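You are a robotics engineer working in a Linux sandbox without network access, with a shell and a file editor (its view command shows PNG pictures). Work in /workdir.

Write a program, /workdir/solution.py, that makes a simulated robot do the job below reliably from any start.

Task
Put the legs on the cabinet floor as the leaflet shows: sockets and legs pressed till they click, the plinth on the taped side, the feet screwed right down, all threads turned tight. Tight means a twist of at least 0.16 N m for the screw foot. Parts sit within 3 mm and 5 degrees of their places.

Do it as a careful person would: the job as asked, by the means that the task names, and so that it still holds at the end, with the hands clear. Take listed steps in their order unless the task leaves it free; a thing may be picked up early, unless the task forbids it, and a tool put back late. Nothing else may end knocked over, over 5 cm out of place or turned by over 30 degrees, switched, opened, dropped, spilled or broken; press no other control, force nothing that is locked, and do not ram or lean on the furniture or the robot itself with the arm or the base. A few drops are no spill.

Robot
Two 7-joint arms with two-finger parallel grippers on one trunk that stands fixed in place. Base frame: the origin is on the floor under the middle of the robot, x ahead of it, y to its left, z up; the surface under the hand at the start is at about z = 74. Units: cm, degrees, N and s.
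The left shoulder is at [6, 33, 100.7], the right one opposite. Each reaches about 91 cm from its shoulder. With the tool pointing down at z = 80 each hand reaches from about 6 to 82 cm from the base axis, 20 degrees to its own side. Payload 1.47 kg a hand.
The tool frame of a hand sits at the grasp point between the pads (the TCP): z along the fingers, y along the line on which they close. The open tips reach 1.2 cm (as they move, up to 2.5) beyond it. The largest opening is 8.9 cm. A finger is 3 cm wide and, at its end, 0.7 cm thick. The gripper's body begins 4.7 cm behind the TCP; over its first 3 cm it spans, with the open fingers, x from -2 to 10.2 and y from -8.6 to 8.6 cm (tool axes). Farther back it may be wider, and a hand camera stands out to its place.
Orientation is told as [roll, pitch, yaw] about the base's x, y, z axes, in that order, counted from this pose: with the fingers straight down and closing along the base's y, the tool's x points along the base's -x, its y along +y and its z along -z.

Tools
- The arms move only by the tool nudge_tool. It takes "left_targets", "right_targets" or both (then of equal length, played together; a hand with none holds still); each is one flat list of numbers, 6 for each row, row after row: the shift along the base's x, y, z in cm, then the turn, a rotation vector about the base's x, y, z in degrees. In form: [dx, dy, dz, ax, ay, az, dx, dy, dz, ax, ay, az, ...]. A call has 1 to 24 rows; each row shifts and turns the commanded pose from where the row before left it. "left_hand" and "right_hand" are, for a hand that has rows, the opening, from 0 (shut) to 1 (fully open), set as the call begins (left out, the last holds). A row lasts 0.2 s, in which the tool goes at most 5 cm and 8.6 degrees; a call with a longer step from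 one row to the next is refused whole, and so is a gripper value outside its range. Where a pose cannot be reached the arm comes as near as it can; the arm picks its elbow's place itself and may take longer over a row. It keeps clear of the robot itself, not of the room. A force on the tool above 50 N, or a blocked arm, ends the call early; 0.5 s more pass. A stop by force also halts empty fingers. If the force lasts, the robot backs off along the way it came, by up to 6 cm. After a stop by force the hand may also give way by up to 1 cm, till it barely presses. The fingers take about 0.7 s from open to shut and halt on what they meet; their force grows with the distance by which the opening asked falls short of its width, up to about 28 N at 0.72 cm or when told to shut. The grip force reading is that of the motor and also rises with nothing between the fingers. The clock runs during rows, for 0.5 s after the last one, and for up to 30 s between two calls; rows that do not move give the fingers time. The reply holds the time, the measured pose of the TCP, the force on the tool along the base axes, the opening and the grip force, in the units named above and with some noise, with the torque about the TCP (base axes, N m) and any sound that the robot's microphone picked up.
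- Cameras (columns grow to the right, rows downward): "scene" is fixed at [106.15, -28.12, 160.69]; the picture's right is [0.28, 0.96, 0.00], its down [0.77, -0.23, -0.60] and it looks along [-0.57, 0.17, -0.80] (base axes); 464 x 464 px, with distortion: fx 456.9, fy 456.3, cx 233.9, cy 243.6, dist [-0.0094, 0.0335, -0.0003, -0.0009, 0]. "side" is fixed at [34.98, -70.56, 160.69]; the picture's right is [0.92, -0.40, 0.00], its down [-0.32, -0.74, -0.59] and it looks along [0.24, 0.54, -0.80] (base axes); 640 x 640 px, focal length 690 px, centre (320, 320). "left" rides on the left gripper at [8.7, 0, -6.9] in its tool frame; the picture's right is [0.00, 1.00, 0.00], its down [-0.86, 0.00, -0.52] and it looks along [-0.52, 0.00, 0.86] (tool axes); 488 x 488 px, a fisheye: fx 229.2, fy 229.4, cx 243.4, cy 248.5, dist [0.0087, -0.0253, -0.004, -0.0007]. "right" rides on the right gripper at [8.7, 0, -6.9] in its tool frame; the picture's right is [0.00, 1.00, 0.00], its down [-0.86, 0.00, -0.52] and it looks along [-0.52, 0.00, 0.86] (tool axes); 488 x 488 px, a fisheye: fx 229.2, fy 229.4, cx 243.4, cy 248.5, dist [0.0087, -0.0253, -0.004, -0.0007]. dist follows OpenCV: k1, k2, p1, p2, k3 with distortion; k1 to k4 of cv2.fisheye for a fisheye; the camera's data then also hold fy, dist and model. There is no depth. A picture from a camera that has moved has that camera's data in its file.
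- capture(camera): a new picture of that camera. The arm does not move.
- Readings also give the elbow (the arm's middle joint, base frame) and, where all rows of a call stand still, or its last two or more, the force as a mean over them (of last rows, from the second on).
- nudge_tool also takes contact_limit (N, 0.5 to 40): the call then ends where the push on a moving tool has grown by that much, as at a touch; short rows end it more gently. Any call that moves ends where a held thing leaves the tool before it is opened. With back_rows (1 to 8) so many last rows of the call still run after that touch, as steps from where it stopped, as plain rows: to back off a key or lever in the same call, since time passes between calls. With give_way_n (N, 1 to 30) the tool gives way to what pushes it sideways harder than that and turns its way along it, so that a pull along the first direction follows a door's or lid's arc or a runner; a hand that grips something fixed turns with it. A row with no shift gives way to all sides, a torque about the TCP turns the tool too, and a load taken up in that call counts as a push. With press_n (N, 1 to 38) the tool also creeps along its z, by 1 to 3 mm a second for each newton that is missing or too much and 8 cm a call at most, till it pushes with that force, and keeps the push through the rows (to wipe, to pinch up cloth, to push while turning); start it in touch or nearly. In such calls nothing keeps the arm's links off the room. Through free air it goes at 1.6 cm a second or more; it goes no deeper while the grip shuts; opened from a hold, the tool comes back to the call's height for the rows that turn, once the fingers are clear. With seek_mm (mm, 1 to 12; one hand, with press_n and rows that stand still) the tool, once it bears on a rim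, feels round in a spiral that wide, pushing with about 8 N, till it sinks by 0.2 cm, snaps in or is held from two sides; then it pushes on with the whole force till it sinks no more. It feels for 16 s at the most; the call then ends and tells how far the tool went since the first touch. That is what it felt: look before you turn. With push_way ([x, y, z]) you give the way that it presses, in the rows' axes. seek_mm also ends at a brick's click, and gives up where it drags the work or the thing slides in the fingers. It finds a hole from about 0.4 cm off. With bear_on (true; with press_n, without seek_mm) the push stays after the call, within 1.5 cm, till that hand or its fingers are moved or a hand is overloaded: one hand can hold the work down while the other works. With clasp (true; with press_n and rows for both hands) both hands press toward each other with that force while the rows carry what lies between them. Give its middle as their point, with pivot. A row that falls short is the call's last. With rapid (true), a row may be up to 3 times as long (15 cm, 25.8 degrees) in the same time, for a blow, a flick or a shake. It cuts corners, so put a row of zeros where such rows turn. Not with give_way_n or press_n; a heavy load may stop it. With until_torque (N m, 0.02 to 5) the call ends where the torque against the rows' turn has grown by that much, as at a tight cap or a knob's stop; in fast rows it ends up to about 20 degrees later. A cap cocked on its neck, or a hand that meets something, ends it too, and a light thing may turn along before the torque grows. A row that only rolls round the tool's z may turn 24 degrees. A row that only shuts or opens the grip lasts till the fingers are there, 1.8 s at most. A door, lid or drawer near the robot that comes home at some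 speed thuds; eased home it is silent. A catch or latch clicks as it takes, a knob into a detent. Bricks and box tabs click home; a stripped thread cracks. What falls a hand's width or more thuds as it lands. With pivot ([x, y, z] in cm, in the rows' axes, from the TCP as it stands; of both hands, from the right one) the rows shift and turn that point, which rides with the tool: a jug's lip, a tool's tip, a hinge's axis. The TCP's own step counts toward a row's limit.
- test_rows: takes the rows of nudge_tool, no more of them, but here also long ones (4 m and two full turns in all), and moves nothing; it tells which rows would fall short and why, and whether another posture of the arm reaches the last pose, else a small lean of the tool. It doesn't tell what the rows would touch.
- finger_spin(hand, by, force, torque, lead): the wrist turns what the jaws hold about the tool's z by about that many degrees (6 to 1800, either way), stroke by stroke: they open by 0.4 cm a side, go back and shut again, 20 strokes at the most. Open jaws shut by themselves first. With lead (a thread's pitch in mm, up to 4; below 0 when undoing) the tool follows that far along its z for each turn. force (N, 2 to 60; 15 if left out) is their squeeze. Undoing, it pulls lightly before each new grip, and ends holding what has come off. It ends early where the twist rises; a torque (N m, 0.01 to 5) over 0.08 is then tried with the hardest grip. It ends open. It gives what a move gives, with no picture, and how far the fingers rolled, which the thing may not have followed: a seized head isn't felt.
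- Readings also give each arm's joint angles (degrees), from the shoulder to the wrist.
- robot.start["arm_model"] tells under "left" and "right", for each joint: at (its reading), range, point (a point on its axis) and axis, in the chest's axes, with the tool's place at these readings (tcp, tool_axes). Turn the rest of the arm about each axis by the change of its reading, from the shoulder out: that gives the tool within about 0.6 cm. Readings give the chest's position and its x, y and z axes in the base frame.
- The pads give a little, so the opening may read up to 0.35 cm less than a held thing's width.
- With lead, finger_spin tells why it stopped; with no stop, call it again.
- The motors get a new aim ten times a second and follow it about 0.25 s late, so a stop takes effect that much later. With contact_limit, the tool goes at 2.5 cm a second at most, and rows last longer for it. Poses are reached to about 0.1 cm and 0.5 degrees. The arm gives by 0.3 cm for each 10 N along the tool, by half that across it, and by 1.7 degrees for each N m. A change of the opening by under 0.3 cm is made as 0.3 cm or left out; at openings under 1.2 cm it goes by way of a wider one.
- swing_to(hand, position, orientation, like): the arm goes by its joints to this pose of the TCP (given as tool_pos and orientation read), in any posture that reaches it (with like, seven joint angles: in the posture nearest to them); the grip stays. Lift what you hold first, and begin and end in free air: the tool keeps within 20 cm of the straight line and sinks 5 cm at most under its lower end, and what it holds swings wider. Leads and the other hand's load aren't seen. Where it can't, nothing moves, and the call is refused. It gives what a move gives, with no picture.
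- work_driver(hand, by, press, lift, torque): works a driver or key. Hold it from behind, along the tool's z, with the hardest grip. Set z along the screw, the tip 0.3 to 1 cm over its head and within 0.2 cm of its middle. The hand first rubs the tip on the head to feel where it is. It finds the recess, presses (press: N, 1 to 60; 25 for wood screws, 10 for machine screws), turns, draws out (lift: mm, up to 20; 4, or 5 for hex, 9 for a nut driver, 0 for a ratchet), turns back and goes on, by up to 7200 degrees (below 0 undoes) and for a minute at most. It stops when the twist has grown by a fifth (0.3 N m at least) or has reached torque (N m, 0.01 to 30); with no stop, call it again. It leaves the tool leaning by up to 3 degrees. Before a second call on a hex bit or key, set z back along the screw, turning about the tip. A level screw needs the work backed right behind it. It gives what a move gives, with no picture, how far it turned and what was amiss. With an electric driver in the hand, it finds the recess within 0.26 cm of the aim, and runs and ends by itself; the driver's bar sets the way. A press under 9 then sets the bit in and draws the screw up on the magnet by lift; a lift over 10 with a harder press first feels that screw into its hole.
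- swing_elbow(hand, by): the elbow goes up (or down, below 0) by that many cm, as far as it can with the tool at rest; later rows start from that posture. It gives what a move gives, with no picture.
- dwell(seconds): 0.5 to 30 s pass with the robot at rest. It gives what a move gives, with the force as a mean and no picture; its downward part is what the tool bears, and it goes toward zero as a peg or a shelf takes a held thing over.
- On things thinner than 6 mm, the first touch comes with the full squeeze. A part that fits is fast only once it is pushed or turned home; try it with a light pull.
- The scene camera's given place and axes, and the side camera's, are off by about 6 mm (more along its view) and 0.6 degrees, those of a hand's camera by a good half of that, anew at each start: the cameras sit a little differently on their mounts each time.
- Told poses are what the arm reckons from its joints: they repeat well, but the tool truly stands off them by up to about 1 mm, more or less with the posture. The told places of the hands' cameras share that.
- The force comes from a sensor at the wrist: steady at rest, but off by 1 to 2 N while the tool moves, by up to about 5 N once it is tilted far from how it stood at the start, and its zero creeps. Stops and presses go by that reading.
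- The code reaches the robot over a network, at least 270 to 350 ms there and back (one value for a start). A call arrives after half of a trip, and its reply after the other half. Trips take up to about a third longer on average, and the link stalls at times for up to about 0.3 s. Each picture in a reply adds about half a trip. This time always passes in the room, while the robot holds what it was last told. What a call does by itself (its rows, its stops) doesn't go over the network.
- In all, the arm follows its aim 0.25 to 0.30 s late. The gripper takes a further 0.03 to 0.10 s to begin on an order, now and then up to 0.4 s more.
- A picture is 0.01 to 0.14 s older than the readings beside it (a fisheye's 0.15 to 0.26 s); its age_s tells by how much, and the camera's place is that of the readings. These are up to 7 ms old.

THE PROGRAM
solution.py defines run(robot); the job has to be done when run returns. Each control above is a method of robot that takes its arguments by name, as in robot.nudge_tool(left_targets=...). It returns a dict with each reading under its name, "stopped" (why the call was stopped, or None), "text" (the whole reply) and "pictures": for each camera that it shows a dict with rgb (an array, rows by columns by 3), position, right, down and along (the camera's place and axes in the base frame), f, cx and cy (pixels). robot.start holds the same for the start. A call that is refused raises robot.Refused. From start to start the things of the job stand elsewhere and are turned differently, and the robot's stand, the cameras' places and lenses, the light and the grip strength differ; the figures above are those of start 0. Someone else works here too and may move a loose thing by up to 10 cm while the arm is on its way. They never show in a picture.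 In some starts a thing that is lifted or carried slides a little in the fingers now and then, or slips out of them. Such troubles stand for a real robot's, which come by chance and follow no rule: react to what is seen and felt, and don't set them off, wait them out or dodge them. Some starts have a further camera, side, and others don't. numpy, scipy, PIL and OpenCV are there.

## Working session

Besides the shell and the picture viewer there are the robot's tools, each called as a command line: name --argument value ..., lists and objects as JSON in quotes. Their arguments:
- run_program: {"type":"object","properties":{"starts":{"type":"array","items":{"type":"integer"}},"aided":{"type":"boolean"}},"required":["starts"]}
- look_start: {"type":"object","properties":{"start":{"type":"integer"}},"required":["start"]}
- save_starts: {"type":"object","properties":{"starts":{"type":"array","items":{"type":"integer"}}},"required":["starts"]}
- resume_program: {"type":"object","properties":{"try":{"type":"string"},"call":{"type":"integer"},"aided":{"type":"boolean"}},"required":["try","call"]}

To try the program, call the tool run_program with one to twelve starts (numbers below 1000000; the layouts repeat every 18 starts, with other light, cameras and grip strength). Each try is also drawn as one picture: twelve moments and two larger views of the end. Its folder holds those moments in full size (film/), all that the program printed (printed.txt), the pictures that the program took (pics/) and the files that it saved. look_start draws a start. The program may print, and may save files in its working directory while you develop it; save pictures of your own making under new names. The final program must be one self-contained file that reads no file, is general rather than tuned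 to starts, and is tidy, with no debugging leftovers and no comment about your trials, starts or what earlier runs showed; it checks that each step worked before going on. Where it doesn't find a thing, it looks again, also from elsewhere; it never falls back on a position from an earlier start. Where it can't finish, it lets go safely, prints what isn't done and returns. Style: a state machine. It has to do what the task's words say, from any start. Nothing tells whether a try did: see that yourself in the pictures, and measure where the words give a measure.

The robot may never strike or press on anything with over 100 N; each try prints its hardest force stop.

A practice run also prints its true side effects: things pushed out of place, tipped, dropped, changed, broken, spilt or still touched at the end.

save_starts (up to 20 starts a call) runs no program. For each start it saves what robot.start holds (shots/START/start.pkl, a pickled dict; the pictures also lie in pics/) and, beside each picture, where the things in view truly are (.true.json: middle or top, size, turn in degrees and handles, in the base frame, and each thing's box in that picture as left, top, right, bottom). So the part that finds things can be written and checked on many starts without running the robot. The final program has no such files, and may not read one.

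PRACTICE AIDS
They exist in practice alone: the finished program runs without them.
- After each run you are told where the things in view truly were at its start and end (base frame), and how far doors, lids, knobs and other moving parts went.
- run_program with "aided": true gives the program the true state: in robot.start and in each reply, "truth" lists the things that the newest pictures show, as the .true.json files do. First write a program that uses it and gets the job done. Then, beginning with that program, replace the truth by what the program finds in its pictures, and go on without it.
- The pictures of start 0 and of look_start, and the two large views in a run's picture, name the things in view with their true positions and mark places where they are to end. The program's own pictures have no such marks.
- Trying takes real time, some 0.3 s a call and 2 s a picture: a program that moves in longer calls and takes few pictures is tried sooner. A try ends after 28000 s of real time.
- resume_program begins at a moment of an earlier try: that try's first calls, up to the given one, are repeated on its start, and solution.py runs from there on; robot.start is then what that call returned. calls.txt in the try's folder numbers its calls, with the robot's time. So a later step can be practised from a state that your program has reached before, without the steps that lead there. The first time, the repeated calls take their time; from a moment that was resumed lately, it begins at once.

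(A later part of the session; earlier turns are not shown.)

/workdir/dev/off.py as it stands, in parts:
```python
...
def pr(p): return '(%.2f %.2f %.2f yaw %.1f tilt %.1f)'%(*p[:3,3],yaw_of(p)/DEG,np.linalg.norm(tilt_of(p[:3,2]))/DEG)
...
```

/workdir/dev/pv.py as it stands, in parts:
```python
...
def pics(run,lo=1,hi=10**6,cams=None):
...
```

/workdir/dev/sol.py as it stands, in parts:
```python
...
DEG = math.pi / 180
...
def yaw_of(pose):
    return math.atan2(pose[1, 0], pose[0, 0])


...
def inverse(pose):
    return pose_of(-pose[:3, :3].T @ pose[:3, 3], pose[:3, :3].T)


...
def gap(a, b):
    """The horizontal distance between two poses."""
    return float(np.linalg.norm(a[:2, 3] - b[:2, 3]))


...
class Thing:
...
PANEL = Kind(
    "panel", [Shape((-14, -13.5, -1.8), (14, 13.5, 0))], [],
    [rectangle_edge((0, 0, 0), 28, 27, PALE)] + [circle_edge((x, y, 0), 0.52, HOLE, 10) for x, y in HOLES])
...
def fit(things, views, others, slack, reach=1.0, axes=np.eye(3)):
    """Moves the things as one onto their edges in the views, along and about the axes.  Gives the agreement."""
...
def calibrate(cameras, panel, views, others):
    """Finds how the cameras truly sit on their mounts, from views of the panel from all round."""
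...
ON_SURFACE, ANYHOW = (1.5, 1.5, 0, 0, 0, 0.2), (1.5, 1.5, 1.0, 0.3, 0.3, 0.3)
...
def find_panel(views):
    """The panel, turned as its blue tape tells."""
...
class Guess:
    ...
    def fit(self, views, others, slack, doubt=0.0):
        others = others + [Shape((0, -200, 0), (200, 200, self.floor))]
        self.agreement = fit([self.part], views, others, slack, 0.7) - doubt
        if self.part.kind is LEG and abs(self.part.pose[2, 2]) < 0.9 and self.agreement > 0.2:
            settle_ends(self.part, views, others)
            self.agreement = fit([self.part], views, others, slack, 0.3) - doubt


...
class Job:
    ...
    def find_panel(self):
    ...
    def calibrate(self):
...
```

View /workdir/dev/v/ends.png

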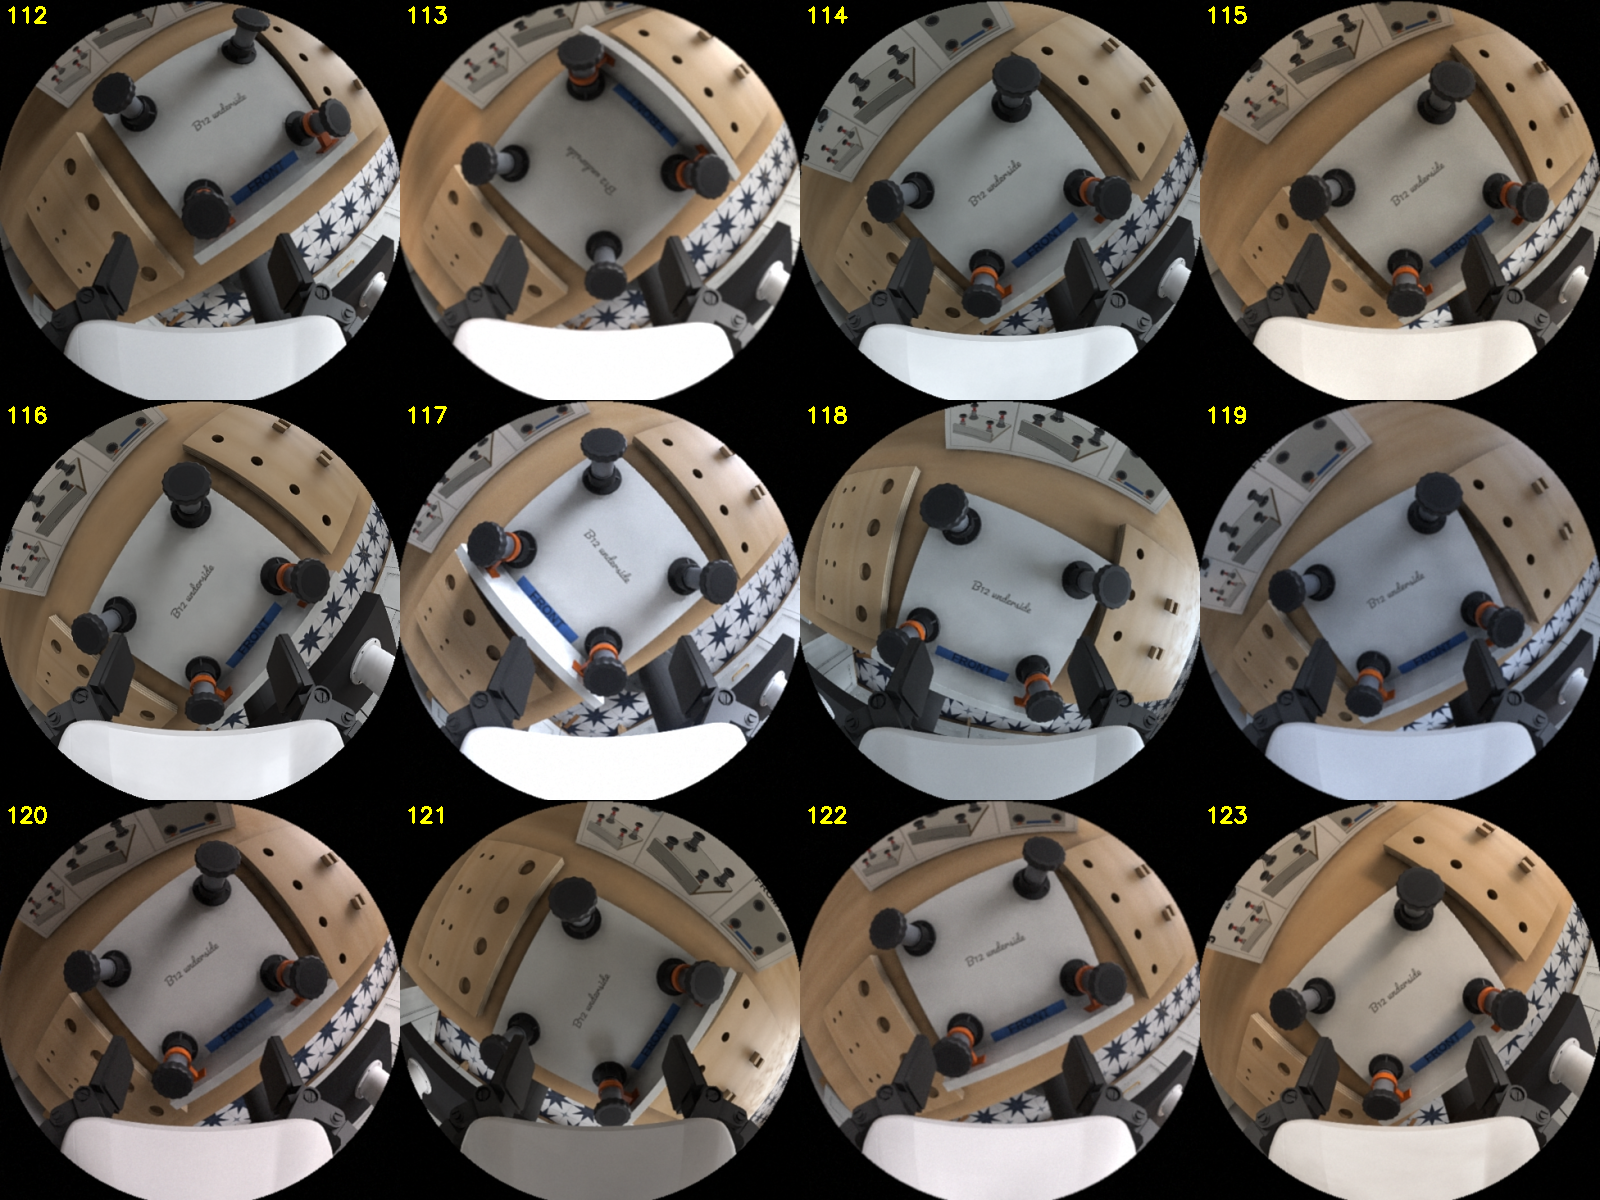

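```bash
cd /workdir/dev; cat pv.py; cat > x32.py <<'E'
from pv import *
from plan import *
for run in sys.argv[1:]:
    V,cams=pics(run); first=V[:16]
    T={int(l.split()[0]):l.split()[1] for l in open(f'/workdir/runs/{run}/calls.txt')}
    P=find_panel(first); calibrate(list(cams.values()),P,first,[]); p0=last=P.pose
    print(run,pr(p0))
    for v in V[16:]:
        t=Thing(PANEL,last); s=fit([t],[v],[],ON_SURFACE,1.5)
        if s>0.4:
            if gap(t.pose,last)>0.2 or abs(yaw_of(inverse(last)@t.pose))>DEG: print('  call',v.n,T[v.n],'s',v.side,'score %.2f'%s,pr(t.pose),'step %.1f total %.1f'%(gap(t.pose,last),gap(t.pose,p0)))
            last=t.pose
E
python3 x32.py 021_start112 021_start115 021_start118
```

```text
"""views from the pictures of a tidy run"""
from off import *
import json,re
from PIL import Image
def pics(run,lo=1,hi=10**6,cams=None):
    cams=cams or {s:Camera() for s in ('left','right')}; V=[]
    for f in sorted(glob.glob(f'/workdir/runs/{run}/pics/*.json')):
        n,side=re.search(r'(\d+)_(\w+)\.json',f).groups()
        if side not in cams or not lo<=int(n)<=hi: continue
        p=json.load(open(f)); p['rgb']=np.array(Image.open(f[:-4]+'png').convert('RGB'))
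        told=pose_of(p['position'],np.array([p[k] for k in ('right','down','along')]).T); tool=told@inverse(CAMERA)
        v=View(p,cams[side],[s.at(tool) for s in finger_shapes(8.88)+PALM]); v.n=int(n); v.side=side; v.tool=tool; V.append(v)
    return V,cams
021_start112 (69.99 -12.99 75.80 yaw -88.0 tilt 0.0)
  call 126 269.2 s left score 0.69 (69.39 -13.60 75.80 yaw -88.0 tilt 0.0) step 0.8 total 0.9
  call 147 323.2 s right score 0.78 (68.94 -13.77 75.80 yaw -88.4 tilt 0.0) step 0.5 total 1.3
  call 173 385.8 s right score 1.00 (68.69 -14.52 75.80 yaw -87.6 tilt 0.0) step 0.7 total 2.0
  call 202 461.4 s left score 0.75 (68.55 -15.23 75.80 yaw -88.0 tilt 0.0) step 0.6 total 2.7
  call 237 534.2 s left score 0.42 (67.85 -15.60 75.80 yaw -88.9 tilt 0.0) step 0.7 total 3.4
021_start115 (58.58 -11.85 75.79 yaw -88.6 tilt 0.0)
  call 123 262.6 s left score 1.00 (58.11 -11.88 75.79 yaw -87.7 tilt 0.0) step 0.5 total 0.5
  call 152 312.1 s right score 0.93 (57.64 -11.99 75.79 yaw -87.3 tilt 0.0) step 0.4 total 1.0
  call 205 425.8 s left score 0.49 (56.57 -12.24 75.79 yaw -89.7 tilt 0.0) step 0.8 total 2.0
  call 215 440.4 s left score 0.45 (56.48 -12.78 75.79 yaw -89.7 tilt 0.0) step 0.6 total 2.3
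  call 229 458.9 s right score 0.60 (56.75 -12.70 75.79 yaw -89.7 tilt 0.0) step 0.3 total 2.0
  call 459 948.7 s right score 0.46 (57.30 -12.74 75.79 yaw -89.6 tilt 0.0) step 0.7 total 1.6
  call 477 981.6 s right score 0.43 (56.63 -12.68 75.79 yaw -89.7 tilt 0.0) step 0.7 total 2.1
021_start118 (58.48 -18.19 75.80 yaw -96.0 tilt 0.0)
  call 128 269.8 s right score 0.72 (58.02 -18.32 75.80 yaw -96.4 tilt 0.0) step 0.5 total 0.5
  call 155 335.3 s right score 0.93 (58.23 -18.86 75.80 yaw -96.8 tilt 0.0) step 0.6 total 0.7
  call 183 405.2 s left score 0.70 (58.03 -18.78 75.80 yaw -98.2 tilt 0.0) step 0.2 total 0.7
  call 204 446.8 s left score 0.59 (57.47 -19.32 75.80 yaw -99.5 tilt 0.0) step 0.8 total 1.5
  call 228 490.4 s right score 0.56 (57.32 -19.22 75.80 yaw -99.4 tilt 0.0) step 0.2 total 1.5
  call 239 511.3 s right score 0.48 (57.55 -19.39 75.80 yaw -99.4 tilt 0.0) step 0.3 total 1.5
```

```bash
cd /workdir; ls -d runs/*start4 runs/*start22 runs/*start7 runs/*start14 2>/dev/null; for r in $(ls -d runs/01*start4); do echo $r; grep -n "fit panel" $r/trace.txt | cut -c1-150 | head -14; done
```

```text
runs/008_start4
runs/011_start14
runs/011_start4
runs/013_start14
runs/013_start7
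runs/015_start14
runs/015_start4
runs/015_start7
runs/017_start14
runs/011_start4
94:   fit panel 0.97 (70.05 -13.33 75.79 y-87.9 t0.0) moved [ 0.07 -0.23  0.  ] [0. 0. 0.] err [-0.05 -0.33 -0.01] true yaw -88.0 tilt 0
122:   fit panel 0.96 (70.01 -13.02 75.79 y-87.9 t0.0) moved [-0.04  0.31  0.  ] [ 0.  0. -0.] err [-0.09 -0.02 -0.01] true yaw -88.0 tilt 0
152:   fit panel 1.00 (70.11 -12.60 75.79 y-85.9 t0.0) moved [0.1  0.42 0.  ] [0. 0. 2.] err [-0.09 -0.1  -0.01] true yaw -86.0 tilt 0
179:   fit panel 0.96 (70.14 -12.62 75.79 y-85.9 t0.0) moved [ 0.03 -0.02  0.  ] [ 0.  0. -0.] err [-0.06 -0.12 -0.01] true yaw -86.0 tilt 0
208:   fit panel 0.98 (70.24 -12.74 75.79 y-86.0 t0.0) moved [ 0.1  -0.12  0.  ] [ 0.  0. -0.] err [-0.06 -0.14 -0.01] true yaw -86.0 tilt 0
235:   fit panel 0.97 (70.21 -12.72 75.79 y-86.1 t0.0) moved [-0.02  0.01  0.  ] [ 0.   0.  -0.1] err [-0.09 -0.12 -0.01] true yaw -86.0 tilt 0
263:   fit panel 0.93 (70.23 -12.61 75.79 y-86.3 t0.0) moved [0.02 0.12 0.  ] [ 0.   0.  -0.2] err [-0.07 -0.01 -0.01] true yaw -86.0 tilt 0
294:   fit panel 0.96 (70.26 -12.68 75.79 y-86.1 t0.0) moved [ 0.03 -0.07  0.  ] [0.  0.  0.1] err [-0.04 -0.08 -0.01] true yaw -86.0 tilt 0
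325:   fit panel 0.98 (70.28 -12.63 75.79 y-86.1 t0.0) moved [0.02 0.06 0.  ] [0.  0.  0.1] err [-0.02 -0.03 -0.01] true yaw -86.0 tilt 0
351:   fit panel 0.91 (70.29 -12.63 75.79 y-86.2 t0.0) moved [ 0.01 -0.01  0.  ] [ 0.   0.  -0.2] err [-0.01 -0.03 -0.01] true yaw -86.0 tilt 0
375:   fit panel 0.90 (70.28 -12.69 75.79 y-86.0 t0.0) moved [-0.01 -0.06  0.  ] [0.  0.  0.2] err [-0.02 -0.09 -0.01] true yaw -86.0 tilt 0
387:   fit panel 0.89 (70.34 -12.68 75.79 y-85.7 t0.0) moved [0.05 0.01 0.  ] [0.  0.  0.3] err [ 0.04 -0.08 -0.01] true yaw -86.0 tilt 0
541:   fit panel 0.10 (69.78 -12.09 75.79 y-87.3 t0.0) moved [-0.56  0.59  0.  ] [ 0.   0.  -1.6] err [ 2.68  0.11 -0.01] true yaw -101.0 tilt 0
runs/015_start4
100:   fit panel 0.97 (70.03 -13.25 75.79 y-87.9 t0.0) moved [ 0.05 -0.15  0.  ] [ 0.  0. -0.] err [-0.07 -0.25 -0.01] true yaw -88.0 tilt 0
135:   fit panel 0.96 (69.42 -13.34 75.79 y-88.8 t0.0) moved [-0.61 -0.09  0.  ] [ 0.   0.  -0.9] err [-0.08 -0.04 -0.01] true yaw -89.0 tilt 0
169:   fit panel 0.98 (69.52 -13.79 75.79 y-88.4 t0.0) moved [ 0.1  -0.45  0.  ] [0.  0.  0.5] err [-0.08 -0.09 -0.01] true yaw -89.0 tilt 0
204:   fit panel 0.88 (69.50 -13.70 75.79 y-88.6 t0.0) moved [-0.02  0.09  0.  ] [ 0.   0.  -0.2] err [-0.1  -0.1  -0.01] true yaw -89.0 tilt 0
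237:   fit panel 0.94 (69.85 -13.99 75.79 y-88.6 t0.0) moved [ 0.35 -0.29  0.  ] [0. 0. 0.] err [-0.05 -0.09 -0.01] true yaw -89.0 tilt 0
267:   fit panel 0.93 (69.86 -13.97 75.79 y-88.7 t0.0) moved [0.   0.02 0.  ] [ 0.   0.  -0.1] err [-0.04 -0.07 -0.01] true yaw -89.0 tilt 0
301:   fit panel 0.91 (69.81 -13.93 75.79 y-88.6 t0.0) moved [-0.05  0.03  0.  ] [0.  0.  0.1] err [-0.09 -0.03 -0.01] true yaw -89.0 tilt 0
335:   fit panel 0.90 (69.84 -13.99 75.79 y-88.7 t0.0) moved [ 0.03 -0.06  0.  ] [ 0.   0.  -0.2] err [-0.06 -0.09 -0.01] true yaw -89.0 tilt 0
370:   fit panel 0.91 (69.82 -13.90 75.79 y-88.6 t0.0) moved [-0.03  0.09  0.  ] [0.  0.  0.1] err [-0.08 -0.   -0.01] true yaw -89.0 tilt 0
402:   fit panel 0.77 (69.85 -13.90 75.79 y-88.8 t0.0) moved [0.03 0.   0.  ] [ 0.   0.  -0.2] err [-0.05 -0.   -0.01] true yaw -89.0 tilt 0
435:   fit panel 0.85 (69.84 -13.96 75.79 y-88.7 t0.0) moved [-0.01 -0.06  0.  ] [0.  0.  0.1] err [-0.06 -0.06 -0.01] true yaw -89.0 tilt 0
448:   fit panel 0.86 (69.89 -14.00 75.79 y-88.4 t0.0) moved [ 0.05 -0.04  0.  ] [0.  0.  0.3] err [-0.01 -0.1  -0.01] true yaw -89.0 tilt 0
552:   fit panel 0.80 (69.76 -13.93 75.79 y-88.3 t0.0) moved [-0.13  0.07  0.  ] [0.  0.  0.1] err [-0.04 -0.03 -0.01] true yaw -89.0 tilt 0
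565:   fit panel 0.81 (69.79 -13.97 75.79 y-88.3 t0.0) moved [ 0.03 -0.04  0.  ] [0. 0. 0.] err [-0.11 -0.17 -0.01] true yaw -88.0 tilt 0
```

```bash
cd /workdir; sed -n '100,118p;135,152p;204,222p' runs/015_start4/trace.txt | sed -E "s/ q \[[^]]*\]//" | cut -c1-260; echo; sed -n '118,240p' runs/021_start112/calls.txt | awk '{printf "%s:%s:%s ", $1,$2,substr($4,1,4)}'
```

```text
   fit panel 0.97 (70.03 -13.25 75.79 y-87.9 t0.0) moved [ 0.05 -0.15  0.  ] [ 0.  0. -0.] err [-0.07 -0.25 -0.01] true yaw -88.0 tilt 0
== insert call 90 clock 157.4
     91 159.8 l nudge 4  [77.64, -3.43, 81.41] [0.2, 29.9, -177.9] F [0.2, -0.3, 0.3] T [0.0, 0.02, 0.04] w 3.93 
     92 162.3 l nudge 13 contact=6 [77.66, -3.34, 80.33] [0.2, 29.9, -177.9] F [0.2, -0.3, 0.3] T [0.02, 0.01, 0.06] w 3.93 stopped in row 8 (left hand): the force on the tool changed by as much as was asked; the commanded pose now lies on the row's line, as f
     93 179.9 l nudge 3 press_n=12 seek_mm=4 [77.29, -3.74, 79.47] [-0.5, 30.9, -177.5] F [5.0, -1.7, 7.5] T [0.12, -0.24, 0.42] w 3.93  the left tool went since the first touch: [-0.4, -0.35, -0.84]
== push_home call 93 clock 179.9
     94 181.4 l nudge 3  [77.3, -3.74, 79.47] [-0.5, 30.7, -177.5] F [-2.0, 2.2, 14.7] T [0.17, 0.02, 0.4] w 3.93 
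     95 182.8 l nudge 3  [77.33, -3.79, 79.29] [-0.3, 30.8, -177.5] F [-3.4, 2.4, 18.6] T [0.2, 0.06, 0.39] w 3.93  heard: snap
     96 184.3 l nudge 3  [77.3, -3.77, 79.29] [-0.3, 30.8, -177.4] F [5.5, -1.8, 6.7] T [0.16, -0.23, 0.27] w 3.93 
     97 186.4 l nudge 3 left_ha=0.66 [77.29, -3.77, 79.3] [-0.2, 30.8, -177.2] F [0.3, -0.7, 0.2] T [0.05, 0.0, 0.07] w 5.8 
     98 188.0 l nudge 3  [76.88, -3.74, 83.28] [-0.7, 29.7, -178.3] F [0.1, -0.7, 0.4] T [0.07, -0.01, 0.07] w 5.8 
== choose call 98 clock 188.0
  move socket right cost 3.2 site 3 (62.70 19.21 76.40 y90.1 t0.0) [62.32 19.21 79.82 y-180 l20] [78.49 -22.45 79.22 y-178 l20] 0.6s
== pick call 98 clock 188.0
     100 194.6 l nudge 24 left_ha=1.0 [43.53, 47.09, 102.0] [0.3, -0.9, 99.7] F [-0.2, -0.6, -0.1] T [0.09, -0.03, -0.01] w 8.87 
     101 196.8 l swing 0  [44.02, 47.02, 102.96] [0.0, -0.1, 100.3] F [-0.1, -0.2, 0.1] T [0.02, -0.01, -0.01] w 8.87 
     103 203.6 r nudge 24 right_h=0.66 [61.83, 18.74, 90.65] [0.4, 20.2, -179.9] F [0.0, -0.1, -0.5] T [0.0, -0.02, -0.01] w 5.8 
     104 204.6 r nudge 1  [62.4, 19.27, 88.07] [0.1, 20.5, 180.0] F [0.2, -0.6, 1.1] T [0.08, 0.04, 0.04] w 5.8 
     105 206.0 r dwell 0 seconds=0.5 [62.3, 19.25, 87.59] [0.4, 20.2, -179.9] F [0.1, 0.0, -0.1] T [0.0, 0.02, -0.01] w 5.8 
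   fit panel 0.96 (69.42 -13.34 75.79 y-88.8 t0.0) moved [-0.61 -0.09  0.  ] [ 0.   0.  -0.9] err [-0.08 -0.04 -0.01] true yaw -89.0 tilt 0
== insert call 116 clock 223.6
     117 226.1 r nudge 4  [77.71, -22.6, 81.24] [0.0, 20.1, -178.7] F [0.1, -0.2, -0.6] T [0.02, -0.01, 0.01] w 3.93 
     118 228.6 r nudge 13 contact=6 [77.74, -22.58, 80.05] [0.1, 20.1, -178.8] F [0.3, -0.1, -0.7] T [0.05, -0.03, -0.02] w 3.93 stopped in row 8 (right hand): the force on the tool changed by as much as was asked; the commanded pose now lies on the row's line
     119 246.0 r nudge 3 press_n=12 seek_mm=4 [78.13, -23.0, 79.65] [-0.1, 20.8, -178.6] F [0.2, 5.4, 5.7] T [0.08, -0.1, -0.28] w 3.93  the right tool went since the first touch: [0.38, -0.42, -0.39]
== push_home call 119 clock 246.0
     120 247.5 r nudge 3  [78.13, -22.99, 79.65] [0.0, 20.9, -178.6] F [-3.3, 1.9, 13.3] T [0.19, 0.09, -0.18] w 3.93 
     121 248.9 r nudge 3  [78.13, -22.97, 79.63] [0.3, 21.1, -178.5] F [-6.4, 0.0, 18.9] T [0.05, 0.14, -0.13] w 3.93 
     122 250.4 r nudge 3  [78.13, -22.97, 79.6] [0.4, 21.7, -178.4] F [-5.7, -0.4, 24.4] T [-0.02, 0.06, -0.09] w 3.93 
     123 252.0 r nudge 3  [77.94, -23.0, 79.0] [0.1, 21.7, -178.4] F [-1.8, -1.0, 1.5] T [0.13, 0.13, -0.13] w 3.93 stopped in row 3 (right hand): the force on the tool passed its limit at 50 N (the readings are from after the stop); the commanded pose is now 
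     124 253.5 r nudge 3  [77.94, -23.0, 79.0] [0.1, 21.7, -178.4] F [-1.6, -1.8, 1.9] T [0.33, 0.14, 0.0] w 3.93  stops so far: 1, the hardest at 50 N
     125 255.7 r nudge 3 right_h=0.66 [77.94, -23.0, 79.0] [0.1, 21.7, -178.4] F [0.1, -0.3, -0.4] T [0.04, 0.01, 0.02] w 5.8  stops so far: 1, the hardest at 50 N
     126 257.4 r nudge 3  [78.08, -23.0, 83.99] [0.1, 21.7, -178.4] F [-0.1, -0.2, -0.2] T [0.02, -0.03, 0.01] w 5.8  stops so far: 1, the hardest at 50 N
== choose call 126 clock 257.4
  move socket right cost 0.7 site 1 (55.29 19.21 76.40 y90.1 t0.0) [55.10 19.21 79.68 y-180 l10] [61.92 -23.00 79.07 y-179 l10] 0.3s
== pick call 126 clock 257.4
     128 262.7 r nudge 15 right_h=0.66 [55.32, 19.17, 87.47] [0.3, 10.3, -179.6] F [-0.1, -0.3, -0.6] T [0.03, -0.02, 0.0] w 5.8  stops so far: 1, the hardest at 50 N
     129 264.0 r dwell 0 seconds=0.5 [55.31, 19.18, 87.48] [0.3, 10.3, -179.6] F [-0.1, -0.2, -0.5] T [0.02, -0.02, 0.0] w 5.8  stops so far: 1, the hardest at 50 N
   fit panel 0.88 (69.50 -13.70 75.79 y-88.6 t0.0) moved [-0.02  0.09  0.  ] [ 0.   0.  -0.2] err [-0.1  -0.1  -0.01] true yaw -89.0 tilt 0
== insert call 166 clock 343.6
     167 346.1 l nudge 4  [61.86, -4.37, 80.84] [0.0, -0.1, -177.6] F [0.0, -0.4, -0.1] T [0.06, 0.01, -0.01] w 3.93  stops so far: 1, the hardest at 50 N
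     168 348.4 l nudge 13 contact=6 [61.85, -4.45, 79.84] [0.0, 0.0, -177.8] F [0.1, -0.3, 1.1] T [0.06, 0.05, -0.15] w 3.93 stopped in row 7 (left hand): the force on the tool changed by as much as was asked; the commanded pose now lies on the row's line, as 
     169 365.9 l nudge 3 press_n=12 seek_mm=4 [62.33, -4.53, 79.23] [-0.4, 0.3, -177.8] F [2.0, 5.7, 6.8] T [0.12, -0.01, 0.1] w 3.93  the left tool went since the first touch: [0.48, -0.12, -0.62] stops so far: 1, the hardest at 50 N
== push_home call 169 clock 365.9
     170 367.4 l nudge 3  [62.33, -4.54, 79.23] [-0.4, 0.3, -177.8] F [-1.2, 5.5, 14.4] T [0.33, 0.13, 0.14] w 3.93  stops so far: 1, the hardest at 50 N
     171 368.8 l nudge 3  [62.31, -4.59, 78.93] [-0.1, 0.4, -177.9] F [-2.2, 3.9, 17.7] T [0.25, 0.11, 0.16] w 3.93  stops so far: 1, the hardest at 50 N
     172 370.3 l nudge 3  [62.24, -4.59, 78.78] [0.2, 0.7, -178.1] F [-4.3, 4.0, 23.4] T [0.23, 0.02, 0.09] w 3.93  heard: snap stops so far: 1, the hardest at 50 N
     173 371.7 l nudge 3  [62.18, -4.64, 78.77] [0.1, 0.7, -178.0] F [1.6, 5.4, 7.3] T [0.24, -0.03, 0.16] w 3.93  stops so far: 1, the hardest at 50 N
     174 373.8 l nudge 3 left_ha=0.66 [62.18, -4.63, 78.77] [0.1, 0.8, -177.9] F [0.4, -0.5, 0.7] T [0.08, 0.08, 0.0] w 5.8  stops so far: 1, the hardest at 50 N
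     175 375.3 l nudge 3  [61.77, -5.12, 83.29] [0.4, 0.0, -179.0] F [0.3, -0.4, 0.6] T [0.05, 0.06, -0.01] w 5.8  stops so far: 1, the hardest at 50 N
== choose call 175 clock 375.3
  move leg left cost 10.1 site None (89.80 12.57 75.43 y57.5 t90.0) [87.08 9.67 76.31 y147 l40] [69.54 -9.57 78.30 y161 l20] 9.2s
== pick call 175 clock 375.3
     177 387.1 l nudge 12 left_ha=1.0 [86.6, 9.19, 87.03] [-0.2, 39.4, 146.7] F [0.2, -0.3, 0.8] T [0.11, 0.04, 0.01] w 8.87  stops so far: 1, the hardest at 50 N
     178 388.5 l dwell 0 seconds=0.5 [86.59, 9.17, 87.0] [-0.2, 39.4, 146.7] F [0.1, -0.6, 1.1] T [0.15, 0.05, 0.04] w 8.87  stops so far: 1, the hardest at 50 N
   view 24
   fit leg 0.99 (89.91 12.61 75.43 y57.3 t90.0) moved [0.11 0.04 0.  ] [ 0.   0.  -0.1] err [ 0.   -0.08  0.03] true yaw 63.0 tilt 90

118:255.1:nudg 119:256.4:dwel 120:256.8:capt 121:259.0:nudg 122:262.6:nudg 123:263.0:test 124:265.0:nudg 125:266.9:nudg 126:269.2:nudg 127:269.6:test 128:273.9:nudg 129:275.3:dwel 130:275.6:capt 131:277.8:nudg 132:280.3:nudg 133:297.9:nudg 134:299.4:nudg 135:300.9:nudg 136:302.4:nudg 137:304.5:nudg 138:306.2:nudg 139:308.1:swin 140:308.5:test 141:313.4:nudg 142:314.8:dwel 143:315.1:capt 144:316.5:nudg 145:320.1:nudg 146:320.5:test 147:323.2:nudg 148:325.1:nudg 149:326.8:nudg 150:327.3:test 151:331.6:nudg 152:332.9:dwel 153:333.3:capt 154:335.5:nudg 155:337.7:nudg 156:355.2:nudg 157:356.8:nudg 158:358.3:nudg 159:359.8:nudg 160:361.3:nudg 161:363.6:nudg 162:365.1:nudg 163:365.7:test 164:370.3:nudg 165:371.8:swin 166:372.2:test 167:376.3:nudg 168:377.6:dwel 169:378.0:capt 170:379.6:nudg 171:383.1:nudg 172:383.5:test 173:385.8:nudg 174:387.7:nudg 175:389.4:nudg 176:389.8:test 177:393.1:nudg 178:394.5:dwel 179:394.8:capt 180:397.1:nudg 181:399.7:nudg 182:417.2:nudg 183:418.7:nudg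 184:420.2:nudg 185:421.8:nudg 186:423.9:nudg 187:425.4:nudg 188:436.4:test 189:439.9:nudg 190:441.3:dwel 191:441.6:capt 192:443.3:nudg 193:446.8:nudg 194:447.2:test 195:449.1:nudg 196:451.0:nudg 197:452.7:nudg 198:453.1:test 199:456.8:nudg 200:458.1:dwel 201:458.5:capt 202:461.4:nudg 203:464.6:nudg 204:466.4:nudg 205:467.9:nudg 206:470.5:test 207:477.0:nudg 208:478.3:nudg 209:480.5:swin 210:480.9:test 211:485.2:nudg 212:486.6:dwel 213:486.9:capt 214:488.5:nudg 215:492.1:nudg 216:492.4:test 217:494.4:nudg 218:496.3:nudg 219:497.9:nudg 220:498.3:test 221:503.6:nudg 222:505.0:dwel 223:505.4:capt 224:507.6:nudg 225:511.9:nudg 226:513.5:nudg 227:515.0:nudg 228:516.5:nudg 229:518.0:nudg 230:519.7:nudg 231:521.3:nudg 232:522.6:test 233:527.5:nudg 234:528.9:dwel 235:529.2:capt 236:530.6:nudg 237:534.2:nudg 238:534.5:test 239:536.2:nudg 240:538.2:nudg 
```

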